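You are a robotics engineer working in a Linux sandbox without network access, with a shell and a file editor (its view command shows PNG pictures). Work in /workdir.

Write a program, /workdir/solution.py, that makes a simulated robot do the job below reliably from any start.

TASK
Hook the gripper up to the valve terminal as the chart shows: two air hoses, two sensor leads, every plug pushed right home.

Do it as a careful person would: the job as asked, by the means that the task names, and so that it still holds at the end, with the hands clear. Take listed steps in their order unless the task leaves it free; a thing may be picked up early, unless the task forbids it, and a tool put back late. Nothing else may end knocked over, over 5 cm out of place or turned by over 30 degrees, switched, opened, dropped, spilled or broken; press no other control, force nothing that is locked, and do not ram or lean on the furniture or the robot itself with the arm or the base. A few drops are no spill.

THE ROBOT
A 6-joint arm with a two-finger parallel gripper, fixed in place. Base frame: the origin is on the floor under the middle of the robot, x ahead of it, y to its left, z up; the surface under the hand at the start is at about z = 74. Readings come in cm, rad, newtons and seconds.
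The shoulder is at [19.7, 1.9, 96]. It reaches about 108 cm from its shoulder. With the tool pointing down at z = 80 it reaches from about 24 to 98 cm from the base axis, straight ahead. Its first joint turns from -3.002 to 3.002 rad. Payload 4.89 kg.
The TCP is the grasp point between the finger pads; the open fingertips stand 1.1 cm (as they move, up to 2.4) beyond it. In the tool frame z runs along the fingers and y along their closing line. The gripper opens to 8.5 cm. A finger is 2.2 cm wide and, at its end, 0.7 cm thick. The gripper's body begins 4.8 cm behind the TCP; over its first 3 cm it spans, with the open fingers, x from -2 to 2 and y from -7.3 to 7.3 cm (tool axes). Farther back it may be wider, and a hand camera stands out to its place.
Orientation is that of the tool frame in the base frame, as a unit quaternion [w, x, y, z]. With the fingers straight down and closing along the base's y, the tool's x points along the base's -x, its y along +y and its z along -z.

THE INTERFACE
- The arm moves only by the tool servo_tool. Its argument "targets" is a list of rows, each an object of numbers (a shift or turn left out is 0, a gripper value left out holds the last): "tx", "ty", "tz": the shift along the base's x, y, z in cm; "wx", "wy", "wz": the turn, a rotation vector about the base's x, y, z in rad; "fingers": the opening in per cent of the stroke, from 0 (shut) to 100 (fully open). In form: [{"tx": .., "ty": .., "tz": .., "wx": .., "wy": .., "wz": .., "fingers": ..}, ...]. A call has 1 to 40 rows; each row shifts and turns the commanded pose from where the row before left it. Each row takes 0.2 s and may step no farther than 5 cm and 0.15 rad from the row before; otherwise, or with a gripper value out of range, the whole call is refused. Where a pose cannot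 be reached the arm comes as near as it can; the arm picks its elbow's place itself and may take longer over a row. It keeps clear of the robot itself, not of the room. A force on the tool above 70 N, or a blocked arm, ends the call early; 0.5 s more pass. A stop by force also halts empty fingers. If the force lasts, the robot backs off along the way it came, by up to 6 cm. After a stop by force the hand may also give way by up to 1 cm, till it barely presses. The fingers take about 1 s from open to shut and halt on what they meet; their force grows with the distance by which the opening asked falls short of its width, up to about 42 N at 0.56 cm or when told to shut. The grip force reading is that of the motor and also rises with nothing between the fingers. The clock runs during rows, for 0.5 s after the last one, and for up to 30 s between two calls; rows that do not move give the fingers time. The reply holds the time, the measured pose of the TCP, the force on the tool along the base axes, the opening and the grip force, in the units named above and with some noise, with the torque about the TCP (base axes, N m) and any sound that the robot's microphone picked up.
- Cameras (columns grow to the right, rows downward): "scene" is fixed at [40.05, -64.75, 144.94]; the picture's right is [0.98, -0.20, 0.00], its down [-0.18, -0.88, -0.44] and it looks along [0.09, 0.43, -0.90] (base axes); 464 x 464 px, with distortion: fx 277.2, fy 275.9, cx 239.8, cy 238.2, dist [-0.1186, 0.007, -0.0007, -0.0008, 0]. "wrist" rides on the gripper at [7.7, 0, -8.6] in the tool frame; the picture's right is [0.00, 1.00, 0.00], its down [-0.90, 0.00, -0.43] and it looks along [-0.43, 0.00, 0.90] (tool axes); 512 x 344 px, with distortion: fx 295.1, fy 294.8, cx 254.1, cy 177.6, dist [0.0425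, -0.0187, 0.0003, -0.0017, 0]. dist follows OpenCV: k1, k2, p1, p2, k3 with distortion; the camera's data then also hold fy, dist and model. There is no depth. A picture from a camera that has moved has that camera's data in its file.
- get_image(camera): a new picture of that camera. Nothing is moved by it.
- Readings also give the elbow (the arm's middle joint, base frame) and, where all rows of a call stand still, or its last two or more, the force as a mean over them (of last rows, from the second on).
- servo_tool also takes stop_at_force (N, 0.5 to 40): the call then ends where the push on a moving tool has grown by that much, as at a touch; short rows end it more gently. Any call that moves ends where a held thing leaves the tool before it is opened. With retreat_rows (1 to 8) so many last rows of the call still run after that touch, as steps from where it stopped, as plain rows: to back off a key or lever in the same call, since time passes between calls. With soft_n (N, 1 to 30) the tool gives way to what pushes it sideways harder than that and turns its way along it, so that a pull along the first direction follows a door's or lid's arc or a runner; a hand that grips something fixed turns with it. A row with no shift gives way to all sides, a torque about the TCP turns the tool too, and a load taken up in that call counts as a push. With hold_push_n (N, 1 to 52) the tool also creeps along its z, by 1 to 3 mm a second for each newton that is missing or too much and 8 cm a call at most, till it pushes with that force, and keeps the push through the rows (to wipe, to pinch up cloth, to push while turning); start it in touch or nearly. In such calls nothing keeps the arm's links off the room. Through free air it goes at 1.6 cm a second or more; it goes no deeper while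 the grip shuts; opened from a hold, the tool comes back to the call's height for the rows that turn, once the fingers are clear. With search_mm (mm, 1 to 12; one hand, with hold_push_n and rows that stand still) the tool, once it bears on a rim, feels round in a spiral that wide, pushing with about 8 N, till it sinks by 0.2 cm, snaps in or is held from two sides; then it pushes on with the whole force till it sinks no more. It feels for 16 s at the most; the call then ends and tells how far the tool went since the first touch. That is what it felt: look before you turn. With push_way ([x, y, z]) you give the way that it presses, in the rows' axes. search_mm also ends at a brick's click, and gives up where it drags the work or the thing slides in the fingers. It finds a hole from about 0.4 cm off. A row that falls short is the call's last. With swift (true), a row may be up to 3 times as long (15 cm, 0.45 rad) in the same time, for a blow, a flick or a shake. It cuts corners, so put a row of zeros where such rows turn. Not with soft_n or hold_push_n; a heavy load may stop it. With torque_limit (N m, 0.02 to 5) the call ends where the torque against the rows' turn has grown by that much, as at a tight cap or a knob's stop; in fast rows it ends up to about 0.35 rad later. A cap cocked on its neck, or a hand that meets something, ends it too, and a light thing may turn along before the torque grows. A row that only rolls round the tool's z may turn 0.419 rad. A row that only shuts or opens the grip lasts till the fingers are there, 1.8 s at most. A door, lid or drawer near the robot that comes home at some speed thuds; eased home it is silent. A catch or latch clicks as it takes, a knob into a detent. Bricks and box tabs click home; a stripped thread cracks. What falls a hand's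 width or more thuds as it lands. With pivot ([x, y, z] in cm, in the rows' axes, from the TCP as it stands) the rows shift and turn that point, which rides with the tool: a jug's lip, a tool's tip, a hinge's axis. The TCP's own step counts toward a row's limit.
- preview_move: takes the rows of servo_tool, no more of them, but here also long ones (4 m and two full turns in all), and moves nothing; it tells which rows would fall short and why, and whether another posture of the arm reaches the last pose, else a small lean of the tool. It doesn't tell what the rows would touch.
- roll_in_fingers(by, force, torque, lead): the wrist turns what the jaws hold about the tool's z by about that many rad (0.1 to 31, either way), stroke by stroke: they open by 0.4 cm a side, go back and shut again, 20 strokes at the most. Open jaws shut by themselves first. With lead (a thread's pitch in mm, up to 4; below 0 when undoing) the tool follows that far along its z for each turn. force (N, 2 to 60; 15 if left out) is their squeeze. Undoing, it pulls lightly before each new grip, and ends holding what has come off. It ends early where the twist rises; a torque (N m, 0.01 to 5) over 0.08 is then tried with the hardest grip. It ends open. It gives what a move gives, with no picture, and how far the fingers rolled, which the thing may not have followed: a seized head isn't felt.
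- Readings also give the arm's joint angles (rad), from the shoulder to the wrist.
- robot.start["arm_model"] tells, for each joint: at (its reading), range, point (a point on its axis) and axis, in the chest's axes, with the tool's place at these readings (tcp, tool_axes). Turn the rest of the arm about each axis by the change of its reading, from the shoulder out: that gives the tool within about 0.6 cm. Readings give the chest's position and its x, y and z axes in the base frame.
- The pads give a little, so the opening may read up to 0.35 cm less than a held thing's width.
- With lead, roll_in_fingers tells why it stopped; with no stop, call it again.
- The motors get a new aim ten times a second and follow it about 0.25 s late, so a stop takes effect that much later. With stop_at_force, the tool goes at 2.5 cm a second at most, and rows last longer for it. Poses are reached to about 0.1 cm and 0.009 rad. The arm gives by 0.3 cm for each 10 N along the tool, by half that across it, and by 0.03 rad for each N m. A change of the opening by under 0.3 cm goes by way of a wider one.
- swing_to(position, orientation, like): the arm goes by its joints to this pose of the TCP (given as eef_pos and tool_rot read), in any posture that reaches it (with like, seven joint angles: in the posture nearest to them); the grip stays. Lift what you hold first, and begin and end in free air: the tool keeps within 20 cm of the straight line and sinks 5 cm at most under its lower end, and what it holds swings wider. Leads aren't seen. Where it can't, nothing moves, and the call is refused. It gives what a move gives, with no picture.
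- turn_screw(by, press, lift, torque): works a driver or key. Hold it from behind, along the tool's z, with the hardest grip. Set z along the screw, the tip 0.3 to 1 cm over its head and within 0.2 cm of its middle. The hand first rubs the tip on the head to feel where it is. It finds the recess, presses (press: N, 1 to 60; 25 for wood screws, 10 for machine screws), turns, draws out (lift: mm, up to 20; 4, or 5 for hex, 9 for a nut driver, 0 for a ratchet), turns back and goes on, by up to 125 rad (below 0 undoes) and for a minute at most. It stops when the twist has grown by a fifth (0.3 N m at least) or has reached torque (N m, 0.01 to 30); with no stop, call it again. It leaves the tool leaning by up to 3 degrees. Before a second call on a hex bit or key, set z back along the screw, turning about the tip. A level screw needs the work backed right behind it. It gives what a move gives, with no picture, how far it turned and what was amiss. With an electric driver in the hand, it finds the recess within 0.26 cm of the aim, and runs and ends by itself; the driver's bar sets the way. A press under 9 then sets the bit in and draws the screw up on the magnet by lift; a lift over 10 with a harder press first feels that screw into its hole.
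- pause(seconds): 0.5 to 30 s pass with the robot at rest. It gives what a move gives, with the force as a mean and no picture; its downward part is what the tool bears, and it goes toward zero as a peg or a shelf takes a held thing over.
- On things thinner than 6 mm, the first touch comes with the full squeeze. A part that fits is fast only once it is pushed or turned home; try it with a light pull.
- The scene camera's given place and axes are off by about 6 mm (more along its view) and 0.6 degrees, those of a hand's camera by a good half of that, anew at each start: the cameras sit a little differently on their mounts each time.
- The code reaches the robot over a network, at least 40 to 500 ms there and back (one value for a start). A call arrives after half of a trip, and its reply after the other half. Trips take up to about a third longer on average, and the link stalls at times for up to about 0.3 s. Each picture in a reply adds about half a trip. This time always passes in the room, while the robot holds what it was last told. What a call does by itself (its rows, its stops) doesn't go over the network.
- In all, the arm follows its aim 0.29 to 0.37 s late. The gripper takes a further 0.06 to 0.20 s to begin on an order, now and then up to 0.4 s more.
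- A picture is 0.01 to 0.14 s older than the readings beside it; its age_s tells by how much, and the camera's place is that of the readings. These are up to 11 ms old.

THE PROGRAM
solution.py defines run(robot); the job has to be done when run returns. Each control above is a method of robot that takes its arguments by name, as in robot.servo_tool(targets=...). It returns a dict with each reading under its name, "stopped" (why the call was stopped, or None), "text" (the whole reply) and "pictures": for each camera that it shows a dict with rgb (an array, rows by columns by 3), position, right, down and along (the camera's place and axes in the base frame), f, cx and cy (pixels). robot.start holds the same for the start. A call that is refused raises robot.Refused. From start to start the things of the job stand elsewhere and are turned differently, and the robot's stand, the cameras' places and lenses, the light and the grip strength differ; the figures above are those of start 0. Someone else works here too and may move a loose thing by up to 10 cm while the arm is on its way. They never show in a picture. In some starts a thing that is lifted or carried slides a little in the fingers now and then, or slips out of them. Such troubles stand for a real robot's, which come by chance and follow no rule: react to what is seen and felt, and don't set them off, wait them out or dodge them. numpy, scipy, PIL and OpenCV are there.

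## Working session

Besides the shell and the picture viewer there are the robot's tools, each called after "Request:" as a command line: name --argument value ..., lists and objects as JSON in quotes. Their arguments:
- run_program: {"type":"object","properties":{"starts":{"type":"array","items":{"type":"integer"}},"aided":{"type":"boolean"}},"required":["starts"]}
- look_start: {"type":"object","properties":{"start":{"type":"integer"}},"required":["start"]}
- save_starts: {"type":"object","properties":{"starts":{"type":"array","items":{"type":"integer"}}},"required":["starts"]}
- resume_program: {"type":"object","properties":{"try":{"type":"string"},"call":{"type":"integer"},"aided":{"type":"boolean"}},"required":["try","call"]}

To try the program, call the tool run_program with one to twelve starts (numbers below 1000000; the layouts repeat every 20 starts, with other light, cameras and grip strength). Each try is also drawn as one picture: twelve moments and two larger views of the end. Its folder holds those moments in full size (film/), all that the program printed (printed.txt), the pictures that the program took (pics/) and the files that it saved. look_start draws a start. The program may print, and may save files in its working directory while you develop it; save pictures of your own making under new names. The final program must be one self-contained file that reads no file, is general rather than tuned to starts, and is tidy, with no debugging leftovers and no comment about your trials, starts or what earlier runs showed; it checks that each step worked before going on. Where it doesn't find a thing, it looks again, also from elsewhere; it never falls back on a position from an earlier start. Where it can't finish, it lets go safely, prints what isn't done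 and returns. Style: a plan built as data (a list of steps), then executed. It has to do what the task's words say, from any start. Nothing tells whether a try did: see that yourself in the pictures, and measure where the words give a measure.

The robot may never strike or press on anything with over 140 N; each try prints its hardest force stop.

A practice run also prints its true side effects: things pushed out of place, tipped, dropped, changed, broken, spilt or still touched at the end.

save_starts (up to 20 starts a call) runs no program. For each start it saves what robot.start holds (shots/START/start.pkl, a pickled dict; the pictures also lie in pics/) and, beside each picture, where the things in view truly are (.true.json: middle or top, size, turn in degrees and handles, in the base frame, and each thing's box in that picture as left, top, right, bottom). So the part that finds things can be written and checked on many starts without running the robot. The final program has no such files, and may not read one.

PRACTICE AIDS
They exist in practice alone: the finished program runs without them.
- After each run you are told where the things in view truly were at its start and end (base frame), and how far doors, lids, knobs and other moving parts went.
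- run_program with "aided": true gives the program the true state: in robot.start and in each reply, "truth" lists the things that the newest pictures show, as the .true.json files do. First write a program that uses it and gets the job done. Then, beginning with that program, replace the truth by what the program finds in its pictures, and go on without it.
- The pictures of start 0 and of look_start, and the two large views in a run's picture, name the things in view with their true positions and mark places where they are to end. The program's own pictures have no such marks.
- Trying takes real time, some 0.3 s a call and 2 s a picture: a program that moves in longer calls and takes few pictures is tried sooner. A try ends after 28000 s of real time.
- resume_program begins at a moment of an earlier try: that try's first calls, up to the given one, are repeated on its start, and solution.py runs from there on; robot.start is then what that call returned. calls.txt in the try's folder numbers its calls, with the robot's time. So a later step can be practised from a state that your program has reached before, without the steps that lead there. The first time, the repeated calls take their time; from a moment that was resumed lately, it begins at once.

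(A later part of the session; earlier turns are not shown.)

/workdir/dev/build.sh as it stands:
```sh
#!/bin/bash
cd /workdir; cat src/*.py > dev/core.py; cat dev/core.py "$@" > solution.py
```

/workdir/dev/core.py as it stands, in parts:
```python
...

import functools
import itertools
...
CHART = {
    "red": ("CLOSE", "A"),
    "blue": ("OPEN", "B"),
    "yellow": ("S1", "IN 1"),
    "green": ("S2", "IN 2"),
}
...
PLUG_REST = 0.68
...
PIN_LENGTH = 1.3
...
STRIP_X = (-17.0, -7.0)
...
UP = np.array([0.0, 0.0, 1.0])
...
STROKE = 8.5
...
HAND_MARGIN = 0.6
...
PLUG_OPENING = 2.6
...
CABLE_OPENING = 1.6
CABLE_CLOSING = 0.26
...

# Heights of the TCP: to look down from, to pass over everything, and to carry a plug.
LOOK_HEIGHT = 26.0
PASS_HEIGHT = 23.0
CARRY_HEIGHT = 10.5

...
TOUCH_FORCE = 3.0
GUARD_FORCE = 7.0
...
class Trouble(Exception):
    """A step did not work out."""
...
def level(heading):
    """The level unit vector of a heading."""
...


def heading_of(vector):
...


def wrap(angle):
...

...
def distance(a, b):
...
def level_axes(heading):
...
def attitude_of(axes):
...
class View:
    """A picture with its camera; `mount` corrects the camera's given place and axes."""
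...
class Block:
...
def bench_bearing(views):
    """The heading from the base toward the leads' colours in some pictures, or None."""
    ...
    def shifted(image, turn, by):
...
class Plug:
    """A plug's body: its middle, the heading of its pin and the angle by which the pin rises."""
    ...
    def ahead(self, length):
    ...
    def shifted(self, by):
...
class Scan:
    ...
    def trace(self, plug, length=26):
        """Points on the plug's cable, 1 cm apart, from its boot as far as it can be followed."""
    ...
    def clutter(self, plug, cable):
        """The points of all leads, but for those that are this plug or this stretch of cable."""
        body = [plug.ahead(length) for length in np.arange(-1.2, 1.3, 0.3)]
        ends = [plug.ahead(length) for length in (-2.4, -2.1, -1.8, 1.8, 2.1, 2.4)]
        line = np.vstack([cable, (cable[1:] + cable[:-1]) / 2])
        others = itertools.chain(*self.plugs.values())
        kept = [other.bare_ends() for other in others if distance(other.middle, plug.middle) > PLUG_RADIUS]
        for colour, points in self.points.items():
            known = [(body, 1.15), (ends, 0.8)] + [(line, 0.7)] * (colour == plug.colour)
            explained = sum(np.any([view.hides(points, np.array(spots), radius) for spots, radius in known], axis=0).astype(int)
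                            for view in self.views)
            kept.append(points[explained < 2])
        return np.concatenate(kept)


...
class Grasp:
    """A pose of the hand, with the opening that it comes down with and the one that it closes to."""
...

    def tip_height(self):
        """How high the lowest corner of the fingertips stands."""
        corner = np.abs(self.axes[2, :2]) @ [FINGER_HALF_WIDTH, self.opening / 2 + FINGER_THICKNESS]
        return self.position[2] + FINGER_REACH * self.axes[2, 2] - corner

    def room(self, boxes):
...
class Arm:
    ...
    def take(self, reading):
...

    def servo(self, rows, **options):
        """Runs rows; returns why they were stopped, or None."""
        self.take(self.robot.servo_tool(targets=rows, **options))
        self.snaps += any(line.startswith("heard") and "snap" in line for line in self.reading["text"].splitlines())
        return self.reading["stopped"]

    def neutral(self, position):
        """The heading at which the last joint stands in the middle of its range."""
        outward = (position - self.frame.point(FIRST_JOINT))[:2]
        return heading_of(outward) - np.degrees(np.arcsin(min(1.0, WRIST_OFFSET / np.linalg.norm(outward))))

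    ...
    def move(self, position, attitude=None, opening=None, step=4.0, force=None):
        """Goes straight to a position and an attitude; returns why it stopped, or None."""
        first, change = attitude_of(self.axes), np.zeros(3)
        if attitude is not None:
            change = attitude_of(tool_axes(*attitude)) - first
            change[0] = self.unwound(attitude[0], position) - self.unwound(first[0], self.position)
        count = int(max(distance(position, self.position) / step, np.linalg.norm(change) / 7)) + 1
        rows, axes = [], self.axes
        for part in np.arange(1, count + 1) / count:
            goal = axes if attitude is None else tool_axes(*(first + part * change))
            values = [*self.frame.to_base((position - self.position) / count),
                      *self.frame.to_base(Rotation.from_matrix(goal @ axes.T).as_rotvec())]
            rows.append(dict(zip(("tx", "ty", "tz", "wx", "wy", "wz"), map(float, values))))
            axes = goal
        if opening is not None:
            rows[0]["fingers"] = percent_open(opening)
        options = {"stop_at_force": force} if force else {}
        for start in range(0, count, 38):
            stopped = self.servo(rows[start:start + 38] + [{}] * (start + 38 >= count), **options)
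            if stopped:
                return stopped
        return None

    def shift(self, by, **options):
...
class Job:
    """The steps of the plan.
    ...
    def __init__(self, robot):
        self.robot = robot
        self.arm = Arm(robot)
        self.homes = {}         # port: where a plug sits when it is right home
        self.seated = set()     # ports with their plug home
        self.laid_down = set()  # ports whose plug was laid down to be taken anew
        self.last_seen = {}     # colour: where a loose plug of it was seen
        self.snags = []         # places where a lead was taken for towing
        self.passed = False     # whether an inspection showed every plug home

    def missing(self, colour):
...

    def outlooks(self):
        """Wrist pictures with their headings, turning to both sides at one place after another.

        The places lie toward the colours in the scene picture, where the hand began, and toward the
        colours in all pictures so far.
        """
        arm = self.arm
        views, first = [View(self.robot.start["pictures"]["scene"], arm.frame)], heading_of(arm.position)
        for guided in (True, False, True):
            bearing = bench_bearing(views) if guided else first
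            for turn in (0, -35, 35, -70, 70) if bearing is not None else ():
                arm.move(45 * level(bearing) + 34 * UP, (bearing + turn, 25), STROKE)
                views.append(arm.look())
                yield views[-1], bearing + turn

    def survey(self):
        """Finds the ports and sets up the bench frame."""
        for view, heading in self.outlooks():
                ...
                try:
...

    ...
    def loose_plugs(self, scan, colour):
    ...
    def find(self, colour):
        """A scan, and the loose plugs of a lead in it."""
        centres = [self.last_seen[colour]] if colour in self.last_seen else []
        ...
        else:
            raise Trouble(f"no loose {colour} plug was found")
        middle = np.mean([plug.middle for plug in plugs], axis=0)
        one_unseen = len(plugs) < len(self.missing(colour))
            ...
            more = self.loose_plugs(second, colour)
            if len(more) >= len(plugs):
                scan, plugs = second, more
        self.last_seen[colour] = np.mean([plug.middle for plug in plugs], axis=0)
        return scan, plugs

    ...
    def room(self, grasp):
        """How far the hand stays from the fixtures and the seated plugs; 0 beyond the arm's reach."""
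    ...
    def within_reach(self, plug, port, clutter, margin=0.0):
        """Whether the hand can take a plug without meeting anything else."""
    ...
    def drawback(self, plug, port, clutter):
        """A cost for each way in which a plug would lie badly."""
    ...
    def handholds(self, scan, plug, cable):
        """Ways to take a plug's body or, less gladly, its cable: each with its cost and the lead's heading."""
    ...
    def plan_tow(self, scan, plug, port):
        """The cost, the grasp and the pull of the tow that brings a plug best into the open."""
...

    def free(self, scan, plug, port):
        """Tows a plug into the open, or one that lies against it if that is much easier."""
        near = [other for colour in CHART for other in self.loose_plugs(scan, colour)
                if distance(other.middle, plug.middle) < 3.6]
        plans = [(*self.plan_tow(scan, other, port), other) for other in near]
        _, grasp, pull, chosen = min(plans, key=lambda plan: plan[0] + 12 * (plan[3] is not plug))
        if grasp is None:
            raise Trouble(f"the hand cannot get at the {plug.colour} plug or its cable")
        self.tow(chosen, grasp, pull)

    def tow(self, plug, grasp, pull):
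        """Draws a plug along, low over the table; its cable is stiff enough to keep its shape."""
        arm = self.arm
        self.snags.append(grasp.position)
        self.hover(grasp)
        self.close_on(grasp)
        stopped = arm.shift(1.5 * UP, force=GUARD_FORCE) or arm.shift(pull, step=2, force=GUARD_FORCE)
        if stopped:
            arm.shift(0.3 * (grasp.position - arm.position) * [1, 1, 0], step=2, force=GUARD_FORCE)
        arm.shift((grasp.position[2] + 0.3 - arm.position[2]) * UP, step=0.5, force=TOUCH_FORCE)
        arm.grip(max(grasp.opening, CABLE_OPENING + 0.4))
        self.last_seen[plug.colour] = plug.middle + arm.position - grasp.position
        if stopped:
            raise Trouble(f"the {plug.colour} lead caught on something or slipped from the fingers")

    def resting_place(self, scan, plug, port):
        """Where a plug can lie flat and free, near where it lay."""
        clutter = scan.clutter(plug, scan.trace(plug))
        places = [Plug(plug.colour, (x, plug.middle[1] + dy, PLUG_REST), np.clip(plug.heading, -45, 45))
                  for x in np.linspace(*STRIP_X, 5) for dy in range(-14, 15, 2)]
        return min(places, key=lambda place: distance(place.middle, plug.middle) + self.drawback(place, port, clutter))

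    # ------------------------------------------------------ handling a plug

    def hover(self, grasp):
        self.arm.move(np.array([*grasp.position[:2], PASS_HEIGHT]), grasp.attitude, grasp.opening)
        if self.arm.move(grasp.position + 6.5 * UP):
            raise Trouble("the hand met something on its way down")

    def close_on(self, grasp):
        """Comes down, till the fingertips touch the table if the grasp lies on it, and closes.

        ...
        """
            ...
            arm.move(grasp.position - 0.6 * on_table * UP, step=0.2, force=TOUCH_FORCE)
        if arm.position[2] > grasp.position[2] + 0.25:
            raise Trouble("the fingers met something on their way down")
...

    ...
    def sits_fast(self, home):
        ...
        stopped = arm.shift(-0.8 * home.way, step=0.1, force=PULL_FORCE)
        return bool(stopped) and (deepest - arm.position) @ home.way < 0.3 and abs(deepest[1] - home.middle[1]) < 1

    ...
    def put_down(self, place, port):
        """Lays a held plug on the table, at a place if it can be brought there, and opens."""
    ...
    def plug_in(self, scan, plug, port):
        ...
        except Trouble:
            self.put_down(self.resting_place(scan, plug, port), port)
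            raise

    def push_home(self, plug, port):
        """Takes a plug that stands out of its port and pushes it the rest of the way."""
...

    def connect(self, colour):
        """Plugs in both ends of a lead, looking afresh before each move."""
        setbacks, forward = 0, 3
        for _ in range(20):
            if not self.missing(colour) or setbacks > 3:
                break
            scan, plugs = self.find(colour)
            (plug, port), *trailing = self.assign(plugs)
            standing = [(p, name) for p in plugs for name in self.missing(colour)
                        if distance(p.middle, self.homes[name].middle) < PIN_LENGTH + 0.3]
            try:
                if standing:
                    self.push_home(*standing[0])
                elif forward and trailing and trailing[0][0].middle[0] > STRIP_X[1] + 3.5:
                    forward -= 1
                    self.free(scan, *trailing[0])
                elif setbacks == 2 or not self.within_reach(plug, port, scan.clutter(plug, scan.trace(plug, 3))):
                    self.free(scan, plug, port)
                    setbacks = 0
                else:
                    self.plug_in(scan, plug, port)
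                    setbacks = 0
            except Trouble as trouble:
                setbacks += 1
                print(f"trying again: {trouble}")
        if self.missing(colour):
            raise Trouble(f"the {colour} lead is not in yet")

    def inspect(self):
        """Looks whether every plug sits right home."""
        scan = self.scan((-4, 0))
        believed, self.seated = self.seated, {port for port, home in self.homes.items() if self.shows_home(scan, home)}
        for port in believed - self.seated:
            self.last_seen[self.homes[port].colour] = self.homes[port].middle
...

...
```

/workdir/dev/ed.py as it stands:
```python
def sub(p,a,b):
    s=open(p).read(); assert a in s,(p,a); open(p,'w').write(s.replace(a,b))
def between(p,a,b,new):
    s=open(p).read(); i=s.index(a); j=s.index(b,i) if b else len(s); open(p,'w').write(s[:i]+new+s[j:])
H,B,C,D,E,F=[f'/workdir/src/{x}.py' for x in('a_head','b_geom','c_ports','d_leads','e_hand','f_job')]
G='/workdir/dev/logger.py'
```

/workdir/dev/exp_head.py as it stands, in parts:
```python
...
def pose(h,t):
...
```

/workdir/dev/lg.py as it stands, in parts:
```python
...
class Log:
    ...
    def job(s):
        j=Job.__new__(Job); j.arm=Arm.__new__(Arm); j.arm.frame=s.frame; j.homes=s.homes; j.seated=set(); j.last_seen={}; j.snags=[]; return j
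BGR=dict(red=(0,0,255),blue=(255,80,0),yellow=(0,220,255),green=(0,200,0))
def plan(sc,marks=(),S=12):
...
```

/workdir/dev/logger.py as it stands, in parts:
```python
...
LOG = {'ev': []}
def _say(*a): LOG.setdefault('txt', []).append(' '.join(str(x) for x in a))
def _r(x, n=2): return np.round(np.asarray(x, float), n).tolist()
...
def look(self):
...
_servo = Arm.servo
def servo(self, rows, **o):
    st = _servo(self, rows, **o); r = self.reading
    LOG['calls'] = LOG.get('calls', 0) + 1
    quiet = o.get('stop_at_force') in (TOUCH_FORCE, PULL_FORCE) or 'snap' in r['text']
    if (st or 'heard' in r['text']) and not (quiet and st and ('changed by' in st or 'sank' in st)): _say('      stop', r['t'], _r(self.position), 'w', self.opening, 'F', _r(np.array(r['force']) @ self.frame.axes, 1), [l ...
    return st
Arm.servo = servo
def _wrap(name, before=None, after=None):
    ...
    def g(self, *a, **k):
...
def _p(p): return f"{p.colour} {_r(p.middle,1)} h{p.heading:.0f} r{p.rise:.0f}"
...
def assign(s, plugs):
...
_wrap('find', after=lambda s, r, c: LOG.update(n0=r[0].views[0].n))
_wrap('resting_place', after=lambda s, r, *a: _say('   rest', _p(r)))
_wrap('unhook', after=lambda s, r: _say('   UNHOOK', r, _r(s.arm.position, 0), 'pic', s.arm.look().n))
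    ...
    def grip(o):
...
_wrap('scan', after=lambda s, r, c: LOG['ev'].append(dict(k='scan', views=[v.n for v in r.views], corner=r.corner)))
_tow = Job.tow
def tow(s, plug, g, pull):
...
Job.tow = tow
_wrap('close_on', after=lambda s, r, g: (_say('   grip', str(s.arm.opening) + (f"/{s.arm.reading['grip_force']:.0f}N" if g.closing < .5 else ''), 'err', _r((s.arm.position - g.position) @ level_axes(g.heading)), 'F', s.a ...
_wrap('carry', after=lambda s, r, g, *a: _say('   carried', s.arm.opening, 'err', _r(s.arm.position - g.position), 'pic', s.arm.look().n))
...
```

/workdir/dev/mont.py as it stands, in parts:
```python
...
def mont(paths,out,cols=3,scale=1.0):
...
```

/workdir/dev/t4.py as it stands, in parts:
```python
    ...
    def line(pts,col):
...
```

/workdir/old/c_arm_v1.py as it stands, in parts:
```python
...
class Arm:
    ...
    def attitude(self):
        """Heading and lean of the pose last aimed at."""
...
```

```bash
cd /workdir/dev; cat > e2.py <<'E'
from ed import *
between(F,'    def outlooks(self):','    def survey(','''    def outlooks(self):
        """Wrist pictures with their headings, turning to both sides at one place after another:
        toward the leads' colours in the scene picture, where the hand began, and toward the colours
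        in all pictures so far."""
        arm = self.arm
        views, start = [View(self.robot.start["pictures"]["scene"], arm.frame)], arm.position
        for guided in (True, False, True):
            bearing = bench_bearing(views) if guided else heading_of(start)
            if bearing is None:
                continue
            place, lean = (45 * level(bearing) + 34 * UP, 25) if guided else (start, 0)
            for turn in (0, -35, 35, -70, 70):
                arm.move(place, (bearing + turn, lean), STROKE)
                views.append(arm.look())
                yield views[-1], attitude_of(arm.axes)[0]

''')
between(E,'    def servo(self','    def neutral(','''    def servo(self, rows, **options):
        """Runs rows; tells whether they were stopped or fell short."""
        self.take(self.robot.servo_tool(targets=rows, **options))
        lines = self.reading["text"].splitlines()
        self.snaps += any(line.startswith("heard") and "snap" in line for line in lines)
        return bool(self.reading["stopped"]) or any(line.startswith("out of reach") for line in lines)

''')
sub(E,'''returns why it stopped, or None."""
        first''','''tells whether it was stopped on the way."""
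        first''')
sub(E,'''            stopped = self.servo(rows[start:start + 38] + [{}] * (start + 38 >= count), **options)
            if stopped:
                return stopped
        return None
''','''            if self.servo(rows[start:start + 38] + [{}] * (start + 38 >= count), **options):
                return True
        return False
''')
sub(F,'return bool(stopped) and (deepest','return stopped and (deepest')
sub(E,'''    def tip_height(self):''','''    def following(self, plug, place):
        """This hold on a lead, down at the table, once the lead's plug has been moved to a place."""
        turn = place.heading - plug.heading
        position = place.middle + level_axes(turn) @ (self.position - plug.middle)
        grasp = Grasp(position, (self.heading + turn, *self.attitude[1:]), self.opening, self.closing)
        return grasp.shifted(-grasp.tip_height() * UP)

    def tip_height(self):''')
sub(H,'''to pass over everything, and to carry a plug.
LOOK_HEIGHT = 26.0
PASS_HEIGHT = 23.0
''','''to pass over everything, to lift a lead over the others,
# and to carry a plug.
LOOK_HEIGHT = 26.0
PASS_HEIGHT = 23.0
LIFT_HEIGHT = 16.0
''')
sub(H,'import functools','import collections\nimport functools')
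sub(F,'''        self.passed = False''','''        self.hauls = collections.Counter()  # port: how often its plug had to be moved first
        self.passed = False''')
sub(F,'''        """A scan, and the loose plugs of a lead in it."""''','''        """A scan, and the loose plugs of a lead in it; none if they show from nowhere."""''')
sub(F,'''            raise Trouble(f"no loose {colour} plug was found")
''','''            return scan, []
''')
between(F,'    def free(self','    # ------------------------------------------------------ handling','''    def free(self, scan, plug, port):
        """Brings a plug into the open: lifted if it lies by a finished lead or faces away, else towed.

        Every third time that a plug needs this, the other way is tried.
        """
        finished = [points for colour, points in scan.points.items() if not self.missing(colour)]
        fenced_in = any(np.any(np.linalg.norm((points - plug.middle)[:, :2], axis=1) < 4) for points in finished)
        self.hauls[port] += 1
        if (fenced_in or abs(plug.heading) > 110) != (self.hauls[port] % 3 == 0):
            cable = scan.trace(plug)
            self.lift_out(plug, cable, self.handholds(scan, plug, cable), port)
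        else:
            self.tow(scan, plug, port)

    def tow(self, scan, plug, port):
        """Draws a plug along, low over the table, or one that lies against it if that is much easier."""
        near = [other for colour in CHART for other in self.loose_plugs(scan, colour)
                if distance(other.middle, plug.middle) < 3.6]
        plans = [(*self.plan_tow(scan, other, port), other) for other in near]
        _, grasp, pull, chosen = min(plans, key=lambda plan: plan[0] + 12 * (plan[3] is not plug))
        if grasp is None:
            raise Trouble(f"the hand cannot get at the {plug.colour} plug or its cable")
        self.haul(chosen, grasp, [grasp.shifted(1.5 * UP), grasp.shifted(1.5 * UP + pull)])

    def lift_out(self, plug, cable, holds, port):
        """Lifts a plug over the other leads and lays it down beside them, facing the blocks.

        It goes to its port's side if the lead's other end is in, else to where the lead lies.
        """
        grasps = [grasp for _, grasp, _ in sorted(holds, key=lambda hold: hold[0])]
        if len(self.missing(plug.colour)) == 1:
            side = np.sign(self.homes[port].middle[1])
            wish = Plug(plug.colour, (-11, self.homes[port].middle[1] + 10 * side, PLUG_REST), 45 * side)
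        else:
            side = np.sign(cable[-1, 1])
            wish = Plug(plug.colour, (-11, 22 * side, PLUG_REST), -30 * side)
        places = self.open_places(wish, port, self.scan(wish.middle).clutter(plug, cable))
        for grasp, place in itertools.product(grasps, places[:40]):
            goal = grasp.following(plug, place)
            if goal.position[0] > -28 and self.room(goal) > HAND_MARGIN:
                break
        else:
            raise Trouble(f"the hand cannot get at the {plug.colour} plug or its cable")
        (x, y, _), over = grasp.position, (goal.position + place.middle) / 2
        path = [Grasp(np.array([x, y, LIFT_HEIGHT]), grasp.attitude),
                Grasp(np.array([min(x, over[0]), y, LIFT_HEIGHT]), grasp.attitude),
                Grasp(np.array([*over[:2], LIFT_HEIGHT]), goal.attitude), goal.shifted(1.5 * UP)]
        self.haul(plug, grasp, path)

    def fish_out(self, colour):
        """Follows a lead from its seated end till it passes out of sight, and lifts it out there."""
        seated = [self.homes[port] for port in CHART[colour] if port in self.seated]
        if not seated:
            raise Trouble(f"no {colour} plug was found")
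        scan = self.scan((-12, seated[0].middle[1]))
        cable = scan.trace(seated[0], 60)[:12:-1]
        if len(cable) < 4:
            raise Trouble(f"the loose {colour} plug was not found, and its cable cannot be followed")
        end = Plug(colour, cable[0], heading_of(cable[0] - cable[3]))
        holds = [hold for hold in self.handholds(scan, end, cable) if hold[1].closing == CABLE_CLOSING]
        self.lift_out(end, cable, holds, *self.missing(colour))

    def haul(self, plug, grasp, path):
        """Takes a lead, moves it along some poses and lets go at the table, where they end or it
        catches. Its cable is stiff enough to keep its shape."""
        arm = self.arm
        self.snags.append(grasp.position)
        self.hover(grasp)
        self.close_on(grasp, slack=0.55)
        stopped = any(arm.move(pose.position, pose.attitude, step=2, force=GUARD_FORCE) for pose in path)
        if stopped:
            arm.shift(0.3 * (grasp.position - arm.position) * [1, 1, 0], step=2, force=GUARD_FORCE)
        arm.shift((path[-1].position[2] - 1.2 - arm.position[2]) * UP, step=0.5, force=TOUCH_FORCE)
        arm.grip(max(grasp.opening, CABLE_OPENING + 0.4))
        self.last_seen[plug.colour] = plug.middle + arm.position - grasp.position
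        if stopped:
            raise Trouble(f"the {plug.colour} lead caught on something or slipped from the fingers")

    def open_places(self, wish, port, clutter):
        """Places near a wished-for one where a plug and its cable can lie flat and free, the best first."""
        def cost(place):
            crossed = sum(np.any(np.linalg.norm((clutter - place.ahead(-length))[:, :2], axis=1) < 1.2)
                          for length in (4, 6, 8))
            return (distance(place.middle, wish.middle) + 0.1 * abs(wrap(place.heading - wish.heading))
                    + 5 * crossed + self.drawback(place, port, clutter))

        return sorted((Plug(wish.colour, (x, wish.middle[1] + aside, PLUG_REST), wish.heading + turn)
                       for x in np.linspace(*STRIP_X, 5) for aside in range(-14, 15, 2) for turn in (0, -30, 30)), key=cost)

''')
sub(F,'def close_on(self, grasp):','def close_on(self, grasp, slack=0.25):')
sub(F,'grasp.position[2] + 0.25:','grasp.position[2] + slack:')
sub(F,'''            self.put_down(self.resting_place(scan, plug, port), port)
''','''            wish = Plug(plug.colour, plug.middle, np.clip(plug.heading, -45, 45))
            self.put_down(self.open_places(wish, port, scan.clutter(plug, scan.trace(plug)))[0], port)
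''')
between(F,'    def connect(self','    def inspect(','''    def connect(self, colour):
        """Plugs in both ends of a lead, looking afresh before each move."""
        setbacks, forward = 0, 3
        for _ in range(20):
            if not self.missing(colour) or setbacks > 3:
                break
            scan, plugs = self.find(colour)
            try:
                if not plugs:
                    setbacks += 1
                    self.fish_out(colour)
                    continue
                (plug, port), *trailing = self.assign(plugs)
                standing = [(p, name) for p in plugs for name in self.missing(colour)
                            if distance(p.middle, self.homes[name].middle) < PIN_LENGTH + 0.3]
                if standing:
                    self.push_home(*standing[0])
                elif forward and trailing and trailing[0][0].middle[0] > STRIP_X[1] + 3.5:
                    forward -= 1
                    self.free(scan, *trailing[0])
                elif setbacks == 2 or not self.within_reach(plug, port, scan.clutter(plug, scan.trace(plug, 3))):
                    self.free(scan, plug, port)
                    setbacks = 0
                else:
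                    self.plug_in(scan, plug, port)
                    setbacks = 0
            except Trouble as trouble:
                setbacks += 1
                print(f"trying again: {trouble}")
        if self.missing(colour):
            raise Trouble(f"the {colour} lead is not in yet")

''')
# logger
sub(G,"st = _servo(self, rows, **o); r = self.reading","res = _servo(self, rows, **o); r = self.reading; st = r['stopped']\n    if res and not st and LOG.get('tag') != 'scan': _say('      SHORT', _r(self.position, 0), LOG.get('tag'))")
sub(G,"str(st)[:75])\n    return st","str(st)[:75])\n    return res")
sub(G,"_wrap('resting_place', after=lambda s, r, *a: _say('   rest', _p(r)))","_wrap('open_places', after=lambda s, r, *a: _say('   rest', _r(r[0].middle[:2], 0), f'h{r[0].heading:.0f}'))\n_wrap('fish_out', after=lambda s, r, *a: _say('   FISHED')); _wrap('lift_out')")
between(G,"_tow = Job.tow","_wrap('close_on'","""_haul = Job.haul
def haul(s, plug, g, path):
    _say('   tow' if len(path) == 2 else '   LIFT', _r(g.position[:2], 0), f'{plug.colour[0]}h{g.heading:.0f}' + (' CABLE' if g.closing < .5 else '') + (f' lean{g.lean} roll{g.attitude[2]} open{g.opening:.1f}' if g.lean or g.attitude[2] or g.opening not in (PLUG_OPENING, CABLE_OPENING) else ''), 'by', _r((path[-1].position - g.position)[:2], 0))
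    _haul(s, plug, g, path)
Job.haul = haul
""")
sub('/workdir/dev/lg.py',"j.snags=[]","j.snags=[]; j.hauls=collections.Counter()")
E
python3 e2.py; cd ..; dev/build.sh dev/logger.py dev/dropper.py; cd dev; cat > t14.py <<'E'
from lg import *
import time
ims=[]
def case(run,n,colour,seated,fish=False):
    a=Log(run); sc=a.scan(n); j=a.job(); j.seated=set(seated); j.scan=lambda c: sc
    def haul(plug,g,path): print(run,n,'hold',np.round(g.position),np.round(g.attitude),g.opening,'goal',np.round(path[-1].position,1),np.round(path[-1].attitude),len(path)); ims.append(plan(sc,[plug,g,path[-1]],S=8))
    j.haul=haul; t=time.time()
    if fish: j.fish_out(colour)
    else:
        (plug,port),*_=j.assign(j.loose_plugs(sc,colour)); j.free(sc,plug,port)
    print(round(time.time()-t,1))
six=['CLOSE','A','OPEN','B','S1','IN 1']
case('030_start140',110,'green',six); case('030_start140',148,'green',six+['S2']); case('030_start140',161,'green',six+['S2']); case('030_start140',227,'green',six+['S2'],True)
case('030_start143',78,'blue',['CLOSE','A','B']); case('030_start143',88,'blue',['CLOSE','A','B']); case('030_start143',180,'green',['CLOSE','A','B','S1','IN 1'])
n=[e['views'][0] for e in Log('030_start143').ev if e['k']=='scan' and e['views'][0]>96][0]
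case('030_start143',n,'blue',['CLOSE','A','B'],True)
mont(ims,'/workdir/v/a.png',4)
E
python3 t14.py
```

```text
030_start140 110 hold [-13.  -2.   3.] [272.   0.   0.] 2.6 goal [ -9.5 -24.    3.9] [210.   0.   0.] 4
4.5
030_start140 148 hold [-8. -5.  2.] [6. 0. 0.] 3.4000000000000004 goal [-12.6 -25.1   3.9] [-65.   0.   0.] 4
4.9
030_start140 161 hold [-10.  -4.   2.] [-8.  0.  0.] 2.1 goal [-12.  -25.7   3.9] [-45.   0.   0.] 4
4.6
030_start140 227 hold [-24.  14.   2.] [50.  0.  0.] 1.6 goal [-18.5  -9.9   3.9] [49.  0.  0.] 4
5.2
030_start143 78 hold [-18.   2.   2.] [88.  0.  0.] 2.6 goal [-11.4  19.1   3.9] [45.  0.  0.] 4
4.9
030_start143 88 hold [-19. -21.   2.] [346.   0.   0.] 2.1 goal [-12.   18.5   3.9] [225.   0.   0.] 4
4.4
030_start143 180 hold [-14.   6.   2.] [55.  0.  0.] 2.1 goal [-12.  -22.    3.9] [30.  0.  0.] 4
4.4
030_start143 99 hold [-25. -13.   2.] [324.   0.   0.] 1.6 goal [-12.8  15.6   3.9] [244.   0.   0.] 4
4.6
```

View /workdir/v/a.png

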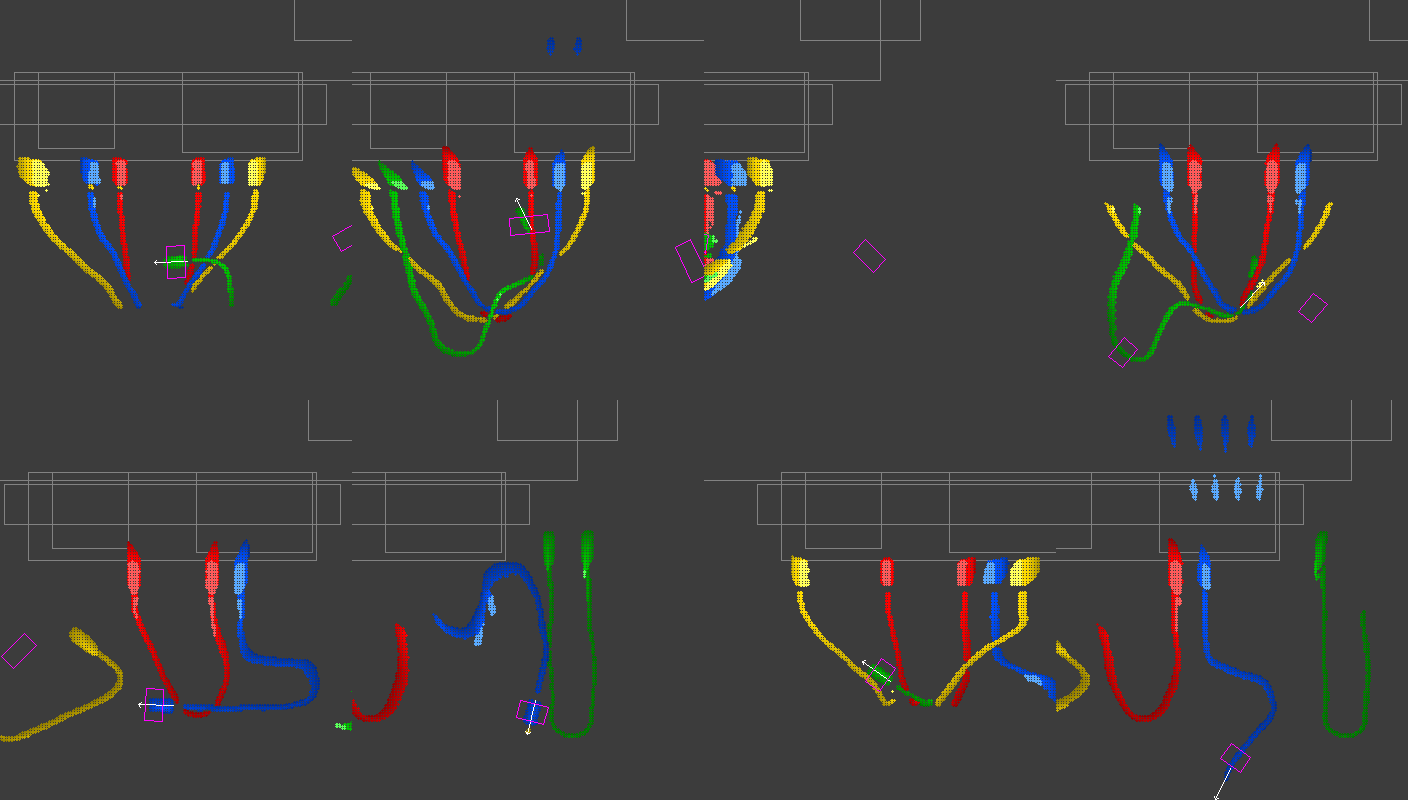

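```bash
cd /workdir/dev; cat > e3.py <<'E'
from ed import *
sub(D,'''            known = [(body, 1.15), (ends, 0.8)] + [(line, 0.7)] * (colour == plug.colour)
''','''            known = [(ends, 0.8)] + [(body, 1.15), (line, 0.7)] * (colour == plug.colour)
''')
sub(F,'''        grasps = [grasp for _, grasp, _ in sorted(holds, key=lambda hold: hold[0])]
''','''        holds = sorted(holds, key=lambda hold: hold[0] + 1.5 * distance(hold[1].position, plug.middle))
''')
sub(F,'for grasp, place in itertools.product(grasps, places[:40]):','for (_, grasp, _), place in itertools.product(holds, places[:40]):')
E
python3 e3.py; cd ..; dev/build.sh dev/logger.py dev/dropper.py; cd dev; python3 t14.py | grep hold; python3 t10.py | tail -12
```

```text
030_start140 110 hold [-13.  -2.   3.] [272.   0.   0.] 2.6 goal [ -9.5 -24.    3.9] [210.   0.   0.] 4
030_start140 148 hold [-11.  -6.   2.] [12.  0.  0.] 1.1 goal [-15.  -22.4   3.9] [-59.   0.   0.] 4
030_start140 161 hold [-10.  -4.   2.] [-8.  0.  0.] 2.1 goal [-12.  -25.7   3.9] [-45.   0.   0.] 4
030_start140 227 hold [-19.   8.   5.] [-42.   0.   0.] 1.6 goal [-13.2 -16.1   3.9] [-43.   0.   0.] 4
030_start143 78 hold [-18.   2.   2.] [88.  0.  0.] 2.6 goal [-11.4  19.1   3.9] [45.  0.  0.] 4
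030_start143 88 hold [-19. -21.   2.] [346.   0.   0.] 2.1 goal [-12.   18.5   3.9] [225.   0.   0.] 4
030_start143 180 hold [-14.   6.   2.] [55.  0.  0.] 2.1 goal [-12.  -22.    3.9] [30.  0.  0.] 4
030_start143 99 hold [-25. -13.   2.] [324.   0.   0.] 1.6 goal [-12.8  15.6   3.9] [244.   0.   0.] 4
029_start123 48 blue [ 0. 23.] -36 reach TrueTraceback (most recent call last):
  File "/workdir/dev/t10.py", line 9, in <module>
    try: j.free(sc,plug,port); print(f' {time.time()-t:.1f}s')
         ~~~~~~^^^^^^^^^^^^^^
  File "/workdir/dev/core.py", line 965, in free
    self.tow(scan, plug, port)
    ~~~~~~~~^^^^^^^^^^^^^^^^^^
  File "/workdir/dev/t10.py", line 6, in <lambda>
    j.tow=lambda p,g,pull: print('  ->',p.colour,p.middle[:2].round(),g.position.round(),round(g.heading),g.attitude[1:],round(g.opening,1),'cable' if g.closing<.5 else 'body',pull[:2].round(),end='')
                                        ^^^^^^^^
AttributeError: 'Scan' object has no attribute 'colour'
```

```bash
cd /workdir/dev; cat > e4.py <<'E'
from ed import *
sub(F,'''            if len(more) >= len(plugs):
                scan, plugs = second, more
        self.last_seen[colour] = np.mean([plug.middle for plug in plugs], axis=0)
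''','''            if len(more) >= len(plugs) or len(self.missing(colour)) == 1:
                scan, plugs = second, more
        self.last_seen[colour] = np.mean([plug.middle for plug in plugs], axis=0) if plugs else middle
''')
s=open('t10.py').read().replace("j.tow=lambda p,g,pull:","j.scan=lambda c: sc; j.haul=lambda p,g,path:").replace("pull[:2].round()","(path[-1].position-g.position)[:2].round(),len(path)")
open('t10.py','w').write(s)
E
python3 e4.py; cd ..; dev/build.sh dev/logger.py dev/dropper.py; cd dev; python3 t10.py | tail -12
```

```text
029_start123 157 blue [-2. 23.] 65 reach False  -> blue [-4. 24.] [-7. 18.  2.] 50 (0, 0) 1.6 cable [-4.  1.] 2 1.9s
029_start123 157 blue [-4. 24.] 58 reach False  -> blue [-4. 24.] [-7. 18.  2.] 50 (0, 0) 1.6 cable [-4.  1.] 2 1.7s
020_start104 48 blue [-11.  19.] 40 reach False  -> blue [-11.  19.] [-18.  10.   2.] 68 (0, 0) 1.6 cable [ 1. -4.] 2 2.2s
020_start104 48 blue [-13.  20.] 63 reach False  -> blue [-13.  20.] [-19.   8.   2.] 57 (0, 0) 1.6 cable [-4.  2.] 2 2.0s
022_start103 64 blue [-12.  18.] 85 reach False  -> yellow [-13.  20.] [-12.   2.   6.] 278 (0, 0) 1.6 cable [ 5. -3.] 2 2.3s
019_start41 21 red [ -3. -24.] -10 reach False  -> red [ -3. -24.] [ -2. -24.   2.] 10 (0, 0) 3.4 body [-5.  3.] 2 0.7s
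019_start41 21 red [ -6. -26.] 4 reach True  -> red [ -6. -26.] [ -6. -26.   2.] 4 (0, 0) 2.6 body [-4. -0.] 2 0.6s
020_start108 87 green [ -8. -29.] -51 reach True  -> green [ -8. -29.] [ -8. -29.   2.] -51 (0, 0) 2.6 body [-2.  3.] 2 0.6s
020_start108 87 green [ 11. -30.] -30 reach False  -> green [ 11. -30.] [  6. -26.   3.] -16 (20, 0) 2.4 cable [-24.  -5.] 2 1.3s
020_start108 100 green [  2. -20.] -46 reach False  -> green [  2. -20.] [  2. -21.   3.] 94 (30, 0) 4.4 body [-11.  -0.] 2 0.4s
029_start133 26 blue [-7. 20.] 21 reach False  -> blue [-7. 20.] [-7. 21.  2.] 21 (0, 0) 2.1 body [-1. -4.] 2 0.3s
029_start133 26 blue [-9. 25.] 23 reach True  -> blue [-9. 25.] [-9. 25.  2.] 23 (0, 0) 2.1 body [-6.  5.] 2 0.5s
```

Request:
run_program --starts '[140,143,151,152,153,154,155,156]'

```text
start 140: the program ran to its end; ended at 1310 s after 584 calls; force stops 0; side effects: none; picture: runs/034_start140/film.png
truly, at the start (base frame, cm): yellow sensor lead middle [59.4, -18.4, 74.3]; yellow plug middle [72.4, -23.4, 74.6], turned -121.0 degrees; yellow plug middle [69.9, -27.5, 74.6], turned -121.0 degrees; blue air hose middle [38.5, -17.7, 74.3]; blue plug middle [50.2, -20.5, 74.7], turned -115.0 degrees; blue plug middle [48.2, -24.9, 74.7], turned -115.0 degrees; red air hose middle [21.6, -38.1, 74.3]; red plug middle [33.4, -39.5, 74.7], turned -108.0 degrees; red plug middle [31.9, -44.1, 74.7], turned -108.0 degrees; green sensor lead middle [23.6, -52.9, 74.3]; green plug middle [30.0, -65.4, 74.6], turned -163.0 degrees; green plug middle [25.4, -66.8, 74.6], turned -163.0 degrees
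truly, at the end (base frame, cm): yellow sensor lead middle [41.2, -31.9, 76.4]; yellow plug middle [59.4, -30.1, 78.5], turned -134.0 degrees; yellow plug middle [39.7, -49.7, 78.5], turned -136.0 degrees; blue air hose middle [40.4, -33.6, 76.9]; blue plug middle [54.3, -35.2, 78.5], turned -135.0 degrees; blue plug middle [42.3, -47.2, 78.5], turned -136.0 degrees; red air hose middle [40.5, -32.9, 76.3]; red plug middle [51.7, -37.7, 78.5], turned -135.0 degrees; red plug middle [44.8, -44.7, 78.5], turned -135.0 degrees; green sensor lead middle [39.4, -34.9, 77.2]; green plug middle [56.8, -32.7, 78.5], turned 173.0 degrees; green plug middle [37.2, -52.3, 78.5], turned -136.0 degrees; hook-up chart middle [72.9, -56.5, 92.8], turned -146.0 degrees
trying again: the plug slipped out of the fingers
trying again: the plug slipped out of the fingers
trying again: the plug slipped out of the fingers
trying again: the plug slipped out of the fingers
trying again: the plug slipped out of the fingers
trying again: the plug slipped out of the fingers
trying again: the plug slipped out of the fingers
All eight plugs are home.

start 143: the program ran to its end; ended at 1336 s after 647 calls; force stops 0; side effects: none; picture: runs/034_start143/film.png
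truly, at the start (base frame, cm): yellow sensor lead middle [68.2, -1.9, 74.3]; yellow plug middle [77.7, -12.2, 74.6], turned -147.0 degrees; yellow plug middle [73.7, -14.8, 74.7], turned -147.0 degrees; blue air hose middle [69.0, -10.7, 74.4]; blue plug middle [73.6, -21.8, 74.7], turned -167.0 degrees; blue plug middle [68.9, -22.8, 74.7], turned -171.0 degrees; red air hose middle [25.2, -39.0, 74.4]; red plug middle [32.9, -48.1, 74.7], turned -151.0 degrees; red plug middle [28.7, -50.4, 74.7], turned -152.0 degrees; green sensor lead middle [25.7, -48.6, 74.3]; green plug middle [37.4, -56.3, 74.6], turned -133.0 degrees; green plug middle [34.1, -59.8, 74.6], turned -133.0 degrees; hook-up chart middle [77.6, -53.4, 92.8], turned -145.0 degrees
truly, at the end (base frame, cm): yellow sensor lead middle [45.3, -31.1, 79.5]; yellow plug middle [43.3, -46.2, 78.5], turned 124.0 degrees; yellow plug middle [62.9, -26.6, 78.5], turned -131.0 degrees; blue air hose middle [44.6, -31.6, 78.7]; blue plug middle [45.8, -43.6, 78.5], turned -136.0 degrees; blue plug middle [57.7, -31.7, 78.5], turned 46.0 degrees; red air hose middle [43.8, -29.7, 76.3]; red plug middle [55.3, -34.2, 78.5], turned -135.0 degrees; red plug middle [48.3, -41.1, 78.5], turned -135.0 degrees; green sensor lead middle [41.9, -31.3, 76.4]; green plug middle [60.4, -29.1, 78.5], turned -135.0 degrees; green plug middle [40.7, -48.8, 78.5], turned -135.0 degrees; hook-up chart middle [77.6, -53.4, 92.8], turned -145.0 degrees
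trying again: the blue plug did not lie flat, so it is laid down and taken anew
trying again: the plug slipped out of the fingers
trying again: the plug slipped out of the fingers
trying again: the yellow lead caught on something or slipped from the fingers
trying again: the plug slipped out of the fingers
connect yellow: the yellow lead is not in yet
trying again: the plug slipped out of the fingers
All eight plugs are home.

start 151: the program ran to its end; ended at 938 s after 405 calls; force stops 0; side effects: none; picture: runs/034_start151/film.png
truly, at the start (base frame, cm): yellow sensor lead middle [80.6, -21.0, 74.3]; yellow plug middle [93.0, -27.6, 74.6], turned -128.0 degrees; yellow plug middle [90.0, -31.4, 74.6], turned -128.0 degrees; blue air hose middle [57.9, -23.8, 74.3]; blue plug middle [63.5, -34.5, 74.7], turned -163.0 degrees; blue plug middle [58.9, -35.8, 74.7], turned -163.0 degrees; red air hose middle [30.0, -49.5, 74.3]; red plug middle [39.6, -56.6, 74.7], turned -138.0 degrees; red plug middle [36.1, -59.8, 74.7], turned -138.0 degrees; green sensor lead middle [29.2, -74.6, 74.3]; green plug middle [42.5, -79.0, 74.6], turned -118.0 degrees; green plug middle [40.2, -83.2, 74.6], turned -118.0 degrees
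truly, at the end (base frame, cm): yellow sensor lead middle [49.5, -38.5, 76.7]; yellow plug middle [66.5, -37.2, 78.5], turned -135.0 degrees; yellow plug middle [46.8, -56.8, 78.5], turned -135.0 degrees; blue air hose middle [47.6, -40.7, 76.4]; blue plug middle [61.4, -42.3, 78.5], turned -135.0 degrees; blue plug middle [49.4, -54.3, 78.5], turned -135.0 degrees; red air hose middle [47.5, -40.0, 76.9]; red plug middle [58.8, -44.8, 78.5], turned -135.0 degrees; red plug middle [51.9, -51.7, 78.5], turned -136.0 degrees; green sensor lead middle [46.5, -42.3, 77.8]; green plug middle [44.3, -59.4, 78.5], turned 43.0 degrees; green plug middle [63.9, -39.7, 78.5], turned -135.0 degrees; hook-up chart middle [77.9, -69.2, 92.8], turned -133.0 degrees
trying again: the plug slipped out of the fingers
trying again: the plug slipped out of the fingers
All eight plugs are home.

start 152: the program ran to its end; ended at 895 s after 400 calls; force stops 0; side effects: none; picture: runs/034_start152/film.png
truly, at the start (base frame, cm): yellow sensor lead middle [62.7, -11.9, 74.3]; yellow plug middle [71.6, -22.7, 74.6], turned -150.0 degrees; yellow plug middle [67.4, -25.1, 74.6], turned -150.0 degrees; blue air hose middle [52.3, -8.1, 74.1]; blue plug middle [62.9, -13.7, 74.7], turned -128.0 degrees; blue plug middle [59.9, -17.4, 74.7], turned -130.0 degrees; red air hose middle [32.7, -48.1, 74.3]; red plug middle [39.9, -57.6, 74.7], turned -154.0 degrees; red plug middle [35.6, -59.7, 74.7], turned -154.0 degrees; green sensor lead middle [28.0, -72.0, 74.3]; green plug middle [42.0, -71.5, 74.6], turned -98.0 degrees; green plug middle [41.3, -76.2, 74.6], turned -98.0 degrees
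truly, at the end (base frame, cm): yellow sensor lead middle [48.4, -31.9, 76.3]; yellow plug middle [66.5, -30.1, 78.5], turned -135.0 degrees; yellow plug middle [46.8, -49.8, 78.5], turned -135.0 degrees; blue air hose middle [47.5, -33.6, 76.8]; blue plug middle [61.4, -35.2, 78.5], turned -135.0 degrees; blue plug middle [49.4, -47.2, 78.5], turned -135.0 degrees; red air hose middle [47.9, -32.8, 76.3]; red plug middle [58.8, -37.7, 78.5], turned -135.0 degrees; red plug middle [51.9, -44.7, 78.5], turned -135.0 degrees; green sensor lead middle [48.6, -37.2, 77.1]; green plug middle [63.9, -32.7, 78.5], turned -135.0 degrees; green plug middle [44.3, -52.3, 78.5], turned -135.0 degrees; hook-up chart middle [77.5, -61.4, 92.8], turned -138.0 degrees
trying again: the plug slipped out of the fingers
All eight plugs are home.

start 153: the program ran to its end; ended at 1238 s after 559 calls; force stops 0; side effects: none; picture: runs/034_start153/film.png
truly, at the start (base frame, cm): yellow sensor lead middle [68.9, -18.6, 74.3]; yellow plug middle [82.7, -20.8, 74.6], turned -109.0 degrees; yellow plug middle [81.1, -25.3, 74.6], turned -109.0 degrees; blue air hose middle [55.7, -15.6, 74.4]; blue plug middle [67.5, -18.0, 74.7], turned -112.0 degrees; blue plug middle [65.6, -22.4, 74.7], turned -113.0 degrees; red air hose middle [24.6, -49.7, 74.3]; red plug middle [36.6, -48.9, 74.7], turned -98.0 degrees; red plug middle [35.9, -53.7, 74.7], turned -98.0 degrees; green sensor lead middle [21.9, -61.4, 74.3]; green plug middle [34.6, -67.3, 74.6], turned -125.0 degrees; green plug middle [31.9, -71.3, 74.6], turned -125.0 degrees
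truly, at the end (base frame, cm): yellow sensor lead middle [48.4, -32.7, 76.5]; yellow plug middle [66.5, -30.1, 78.5], turned -135.0 degrees; yellow plug middle [46.8, -49.8, 78.5], turned -135.0 degrees; blue air hose middle [47.7, -33.3, 76.8]; blue plug middle [61.4, -35.2, 78.5], turned -134.0 degrees; blue plug middle [49.3, -47.2, 78.4], turned -135.0 degrees; red air hose middle [47.3, -33.2, 76.4]; red plug middle [58.8, -37.8, 78.5], turned -134.0 degrees; red plug middle [51.9, -44.7, 78.5], turned -135.0 degrees; green sensor lead middle [46.2, -35.7, 77.4]; green plug middle [44.2, -52.3, 78.5], turned 45.0 degrees; green plug middle [63.8, -32.6, 78.5], turned -134.0 degrees; hook-up chart middle [77.8, -58.2, 92.8], turned -123.0 degrees
trying again: the plug slipped out of the fingers
trying again: the fingers closed on nothing
trying again: the blue lead caught on something or slipped from the fingers
trying again: the plug slipped out of the fingers
trying again: the plug slipped out of the fingers
trying again: the green lead caught on something or slipped from the fingers
All eight plugs are home.

start 154: the program ran to its end; ended at 1149 s after 572 calls; force stops 0; side effects: none; picture: runs/034_start154/film.png
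truly, at the start (base frame, cm): yellow sensor lead middle [92.3, -12.2, 74.3]; yellow plug middle [103.6, -20.6, 74.6], turned -137.0 degrees; yellow plug middle [100.1, -23.9, 74.6], turned -137.0 degrees; blue air hose middle [79.7, -14.3, 74.3]; blue plug middle [89.4, -21.4, 74.7], turned -138.0 degrees; blue plug middle [85.9, -24.7, 74.7], turned -138.0 degrees; red air hose middle [40.2, -41.8, 74.3]; red plug middle [51.7, -45.3, 74.7], turned -119.0 degrees; red plug middle [49.4, -49.5, 74.7], turned -119.0 degrees; green sensor lead middle [37.1, -66.9, 74.3]; green plug middle [51.0, -68.0, 74.6], turned -104.0 degrees; green plug middle [49.8, -72.6, 74.6], turned -104.0 degrees; t-nut middle [9.2, -71.4, 75.4], turned -49.0 degrees
truly, at the end (base frame, cm): yellow sensor lead middle [58.9, -28.4, 76.3]; yellow plug middle [77.1, -26.6, 78.5], turned -135.0 degrees; yellow plug middle [57.4, -46.2, 78.5], turned -135.0 degrees; blue air hose middle [58.2, -30.0, 76.7]; blue plug middle [72.0, -31.7, 78.4], turned -135.0 degrees; blue plug middle [60.0, -43.7, 78.5], turned -135.0 degrees; red air hose middle [58.3, -29.4, 76.3]; red plug middle [69.4, -34.2, 78.5], turned -135.0 degrees; red plug middle [62.5, -41.2, 78.5], turned -135.0 degrees; green sensor lead middle [58.9, -33.3, 77.1]; green plug middle [74.5, -29.1, 78.5], turned -135.0 degrees; green plug middle [54.9, -48.8, 78.5], turned -135.0 degrees; hook-up chart middle [90.6, -49.6, 92.8], turned -123.0 degrees
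trying again: the plug slipped out of the fingers
trying again: the plug slipped out of the fingers
trying again: the plug slipped out of the fingers
trying again: the plug slipped out of the fingers
trying again: the plug slipped out of the fingers
trying again: the plug slipped out of the fingers
trying again: the plug slipped out of the fingers
All eight plugs are home.

start 155: the program ran to its end; ended at 1349 s after 586 calls; force stops 0; side effects: none; picture: runs/034_start155/film.png
truly, at the start (base frame, cm): yellow sensor lead middle [68.4, -12.2, 74.2]; yellow plug middle [81.8, -16.1, 74.6], turned -116.0 degrees; yellow plug middle [79.7, -20.4, 74.6], turned -116.0 degrees; blue air hose middle [63.2, -23.2, 74.3]; blue plug middle [72.9, -30.3, 74.7], turned -137.0 degrees; blue plug middle [69.4, -33.5, 74.7], turned -137.0 degrees; red air hose middle [37.0, -48.9, 74.3]; red plug middle [43.3, -59.1, 74.7], turned -160.0 degrees; red plug middle [38.8, -60.7, 74.7], turned -160.0 degrees; green sensor lead middle [31.2, -69.1, 74.3]; green plug middle [45.2, -70.1, 74.6], turned -104.0 degrees; green plug middle [44.0, -74.7, 74.6], turned -104.0 degrees
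truly, at the end (base frame, cm): yellow sensor lead middle [55.3, -40.4, 77.6]; yellow plug middle [73.4, -37.1, 78.5], turned 44.0 degrees; yellow plug middle [53.9, -56.8, 78.5], turned 45.0 degrees; blue air hose middle [54.7, -40.5, 76.7]; blue plug middle [68.4, -42.3, 78.5], turned -134.0 degrees; blue plug middle [56.4, -54.3, 78.5], turned -136.0 degrees; red air hose middle [54.8, -39.9, 76.4]; red plug middle [65.9, -44.8, 78.5], turned -135.0 degrees; red plug middle [59.0, -51.7, 78.5], turned -135.0 degrees; green sensor lead middle [53.0, -41.1, 77.4]; green plug middle [51.3, -59.4, 78.5], turned 45.0 degrees; green plug middle [71.0, -39.7, 78.5], turned 45.0 degrees; hook-up chart middle [83.0, -71.0, 92.8], turned -131.0 degrees
trying again: the plug slipped out of the fingers
trying again: the plug slipped out of the fingers
trying again: the plug slipped out of the fingers
trying again: the plug slipped out of the fingers
trying again: the plug slipped out of the fingers
trying again: the green lead caught on something or slipped from the fingers
trying again: the green lead caught on something or slipped from the fingers
trying again: the plug slipped out of the fingers
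All eight plugs are home.

start 156: the program ran to its end; ended at 1328 s after 644 calls; force stops 0; side effects: none; picture: runs/034_start156/film.png
truly, at the start (base frame, cm): yellow sensor lead middle [83.6, -1.3, 74.3]; yellow plug middle [92.7, -12.0, 74.6], turned -149.0 degrees; yellow plug middle [88.5, -14.4, 74.6], turned -149.0 degrees; blue air hose middle [68.5, -8.7, 74.3]; blue plug middle [79.7, -13.1, 74.7], turned -123.0 degrees; blue plug middle [77.1, -17.1, 74.7], turned -123.0 degrees; red air hose middle [38.7, -31.4, 74.3]; red plug middle [44.3, -41.9, 74.7], turned -163.0 degrees; red plug middle [39.7, -43.3, 74.7], turned -163.0 degrees; green sensor lead middle [34.2, -56.0, 74.3]; hook-up chart middle [80.7, -45.0, 92.8], turned -127.0 degrees
truly, at the end (base frame, cm): yellow sensor lead middle [54.8, -24.9, 77.7]; yellow plug middle [70.0, -19.5, 78.5], turned -135.0 degrees; yellow plug middle [50.3, -39.2, 78.5], turned 44.0 degrees; blue air hose middle [51.2, -22.8, 76.8]; blue plug middle [64.9, -24.6, 78.5], turned -135.0 degrees; blue plug middle [52.9, -36.6, 78.5], turned -136.0 degrees; red air hose middle [51.3, -22.3, 76.3]; red plug middle [62.3, -27.2, 78.5], turned -135.0 degrees; red plug middle [55.4, -34.1, 78.5], turned -135.0 degrees; green sensor lead middle [49.7, -24.4, 77.5]; green plug middle [67.4, -22.1, 78.5], turned -134.0 degrees; green plug middle [47.8, -41.7, 78.5], turned -135.0 degrees; hook-up chart middle [80.7, -45.0, 92.8], turned -127.0 degrees
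trying again: the plug slipped out of the fingers
trying again: the plug slipped out of the fingers
trying again: the plug slipped out of the fingers
trying again: the plug slipped out of the fingers
trying again: the plug slipped out of the fingers
trying again: the plug slipped out of the fingers
trying again: the plug slipped out of the fingers
All eight plugs are home.
```

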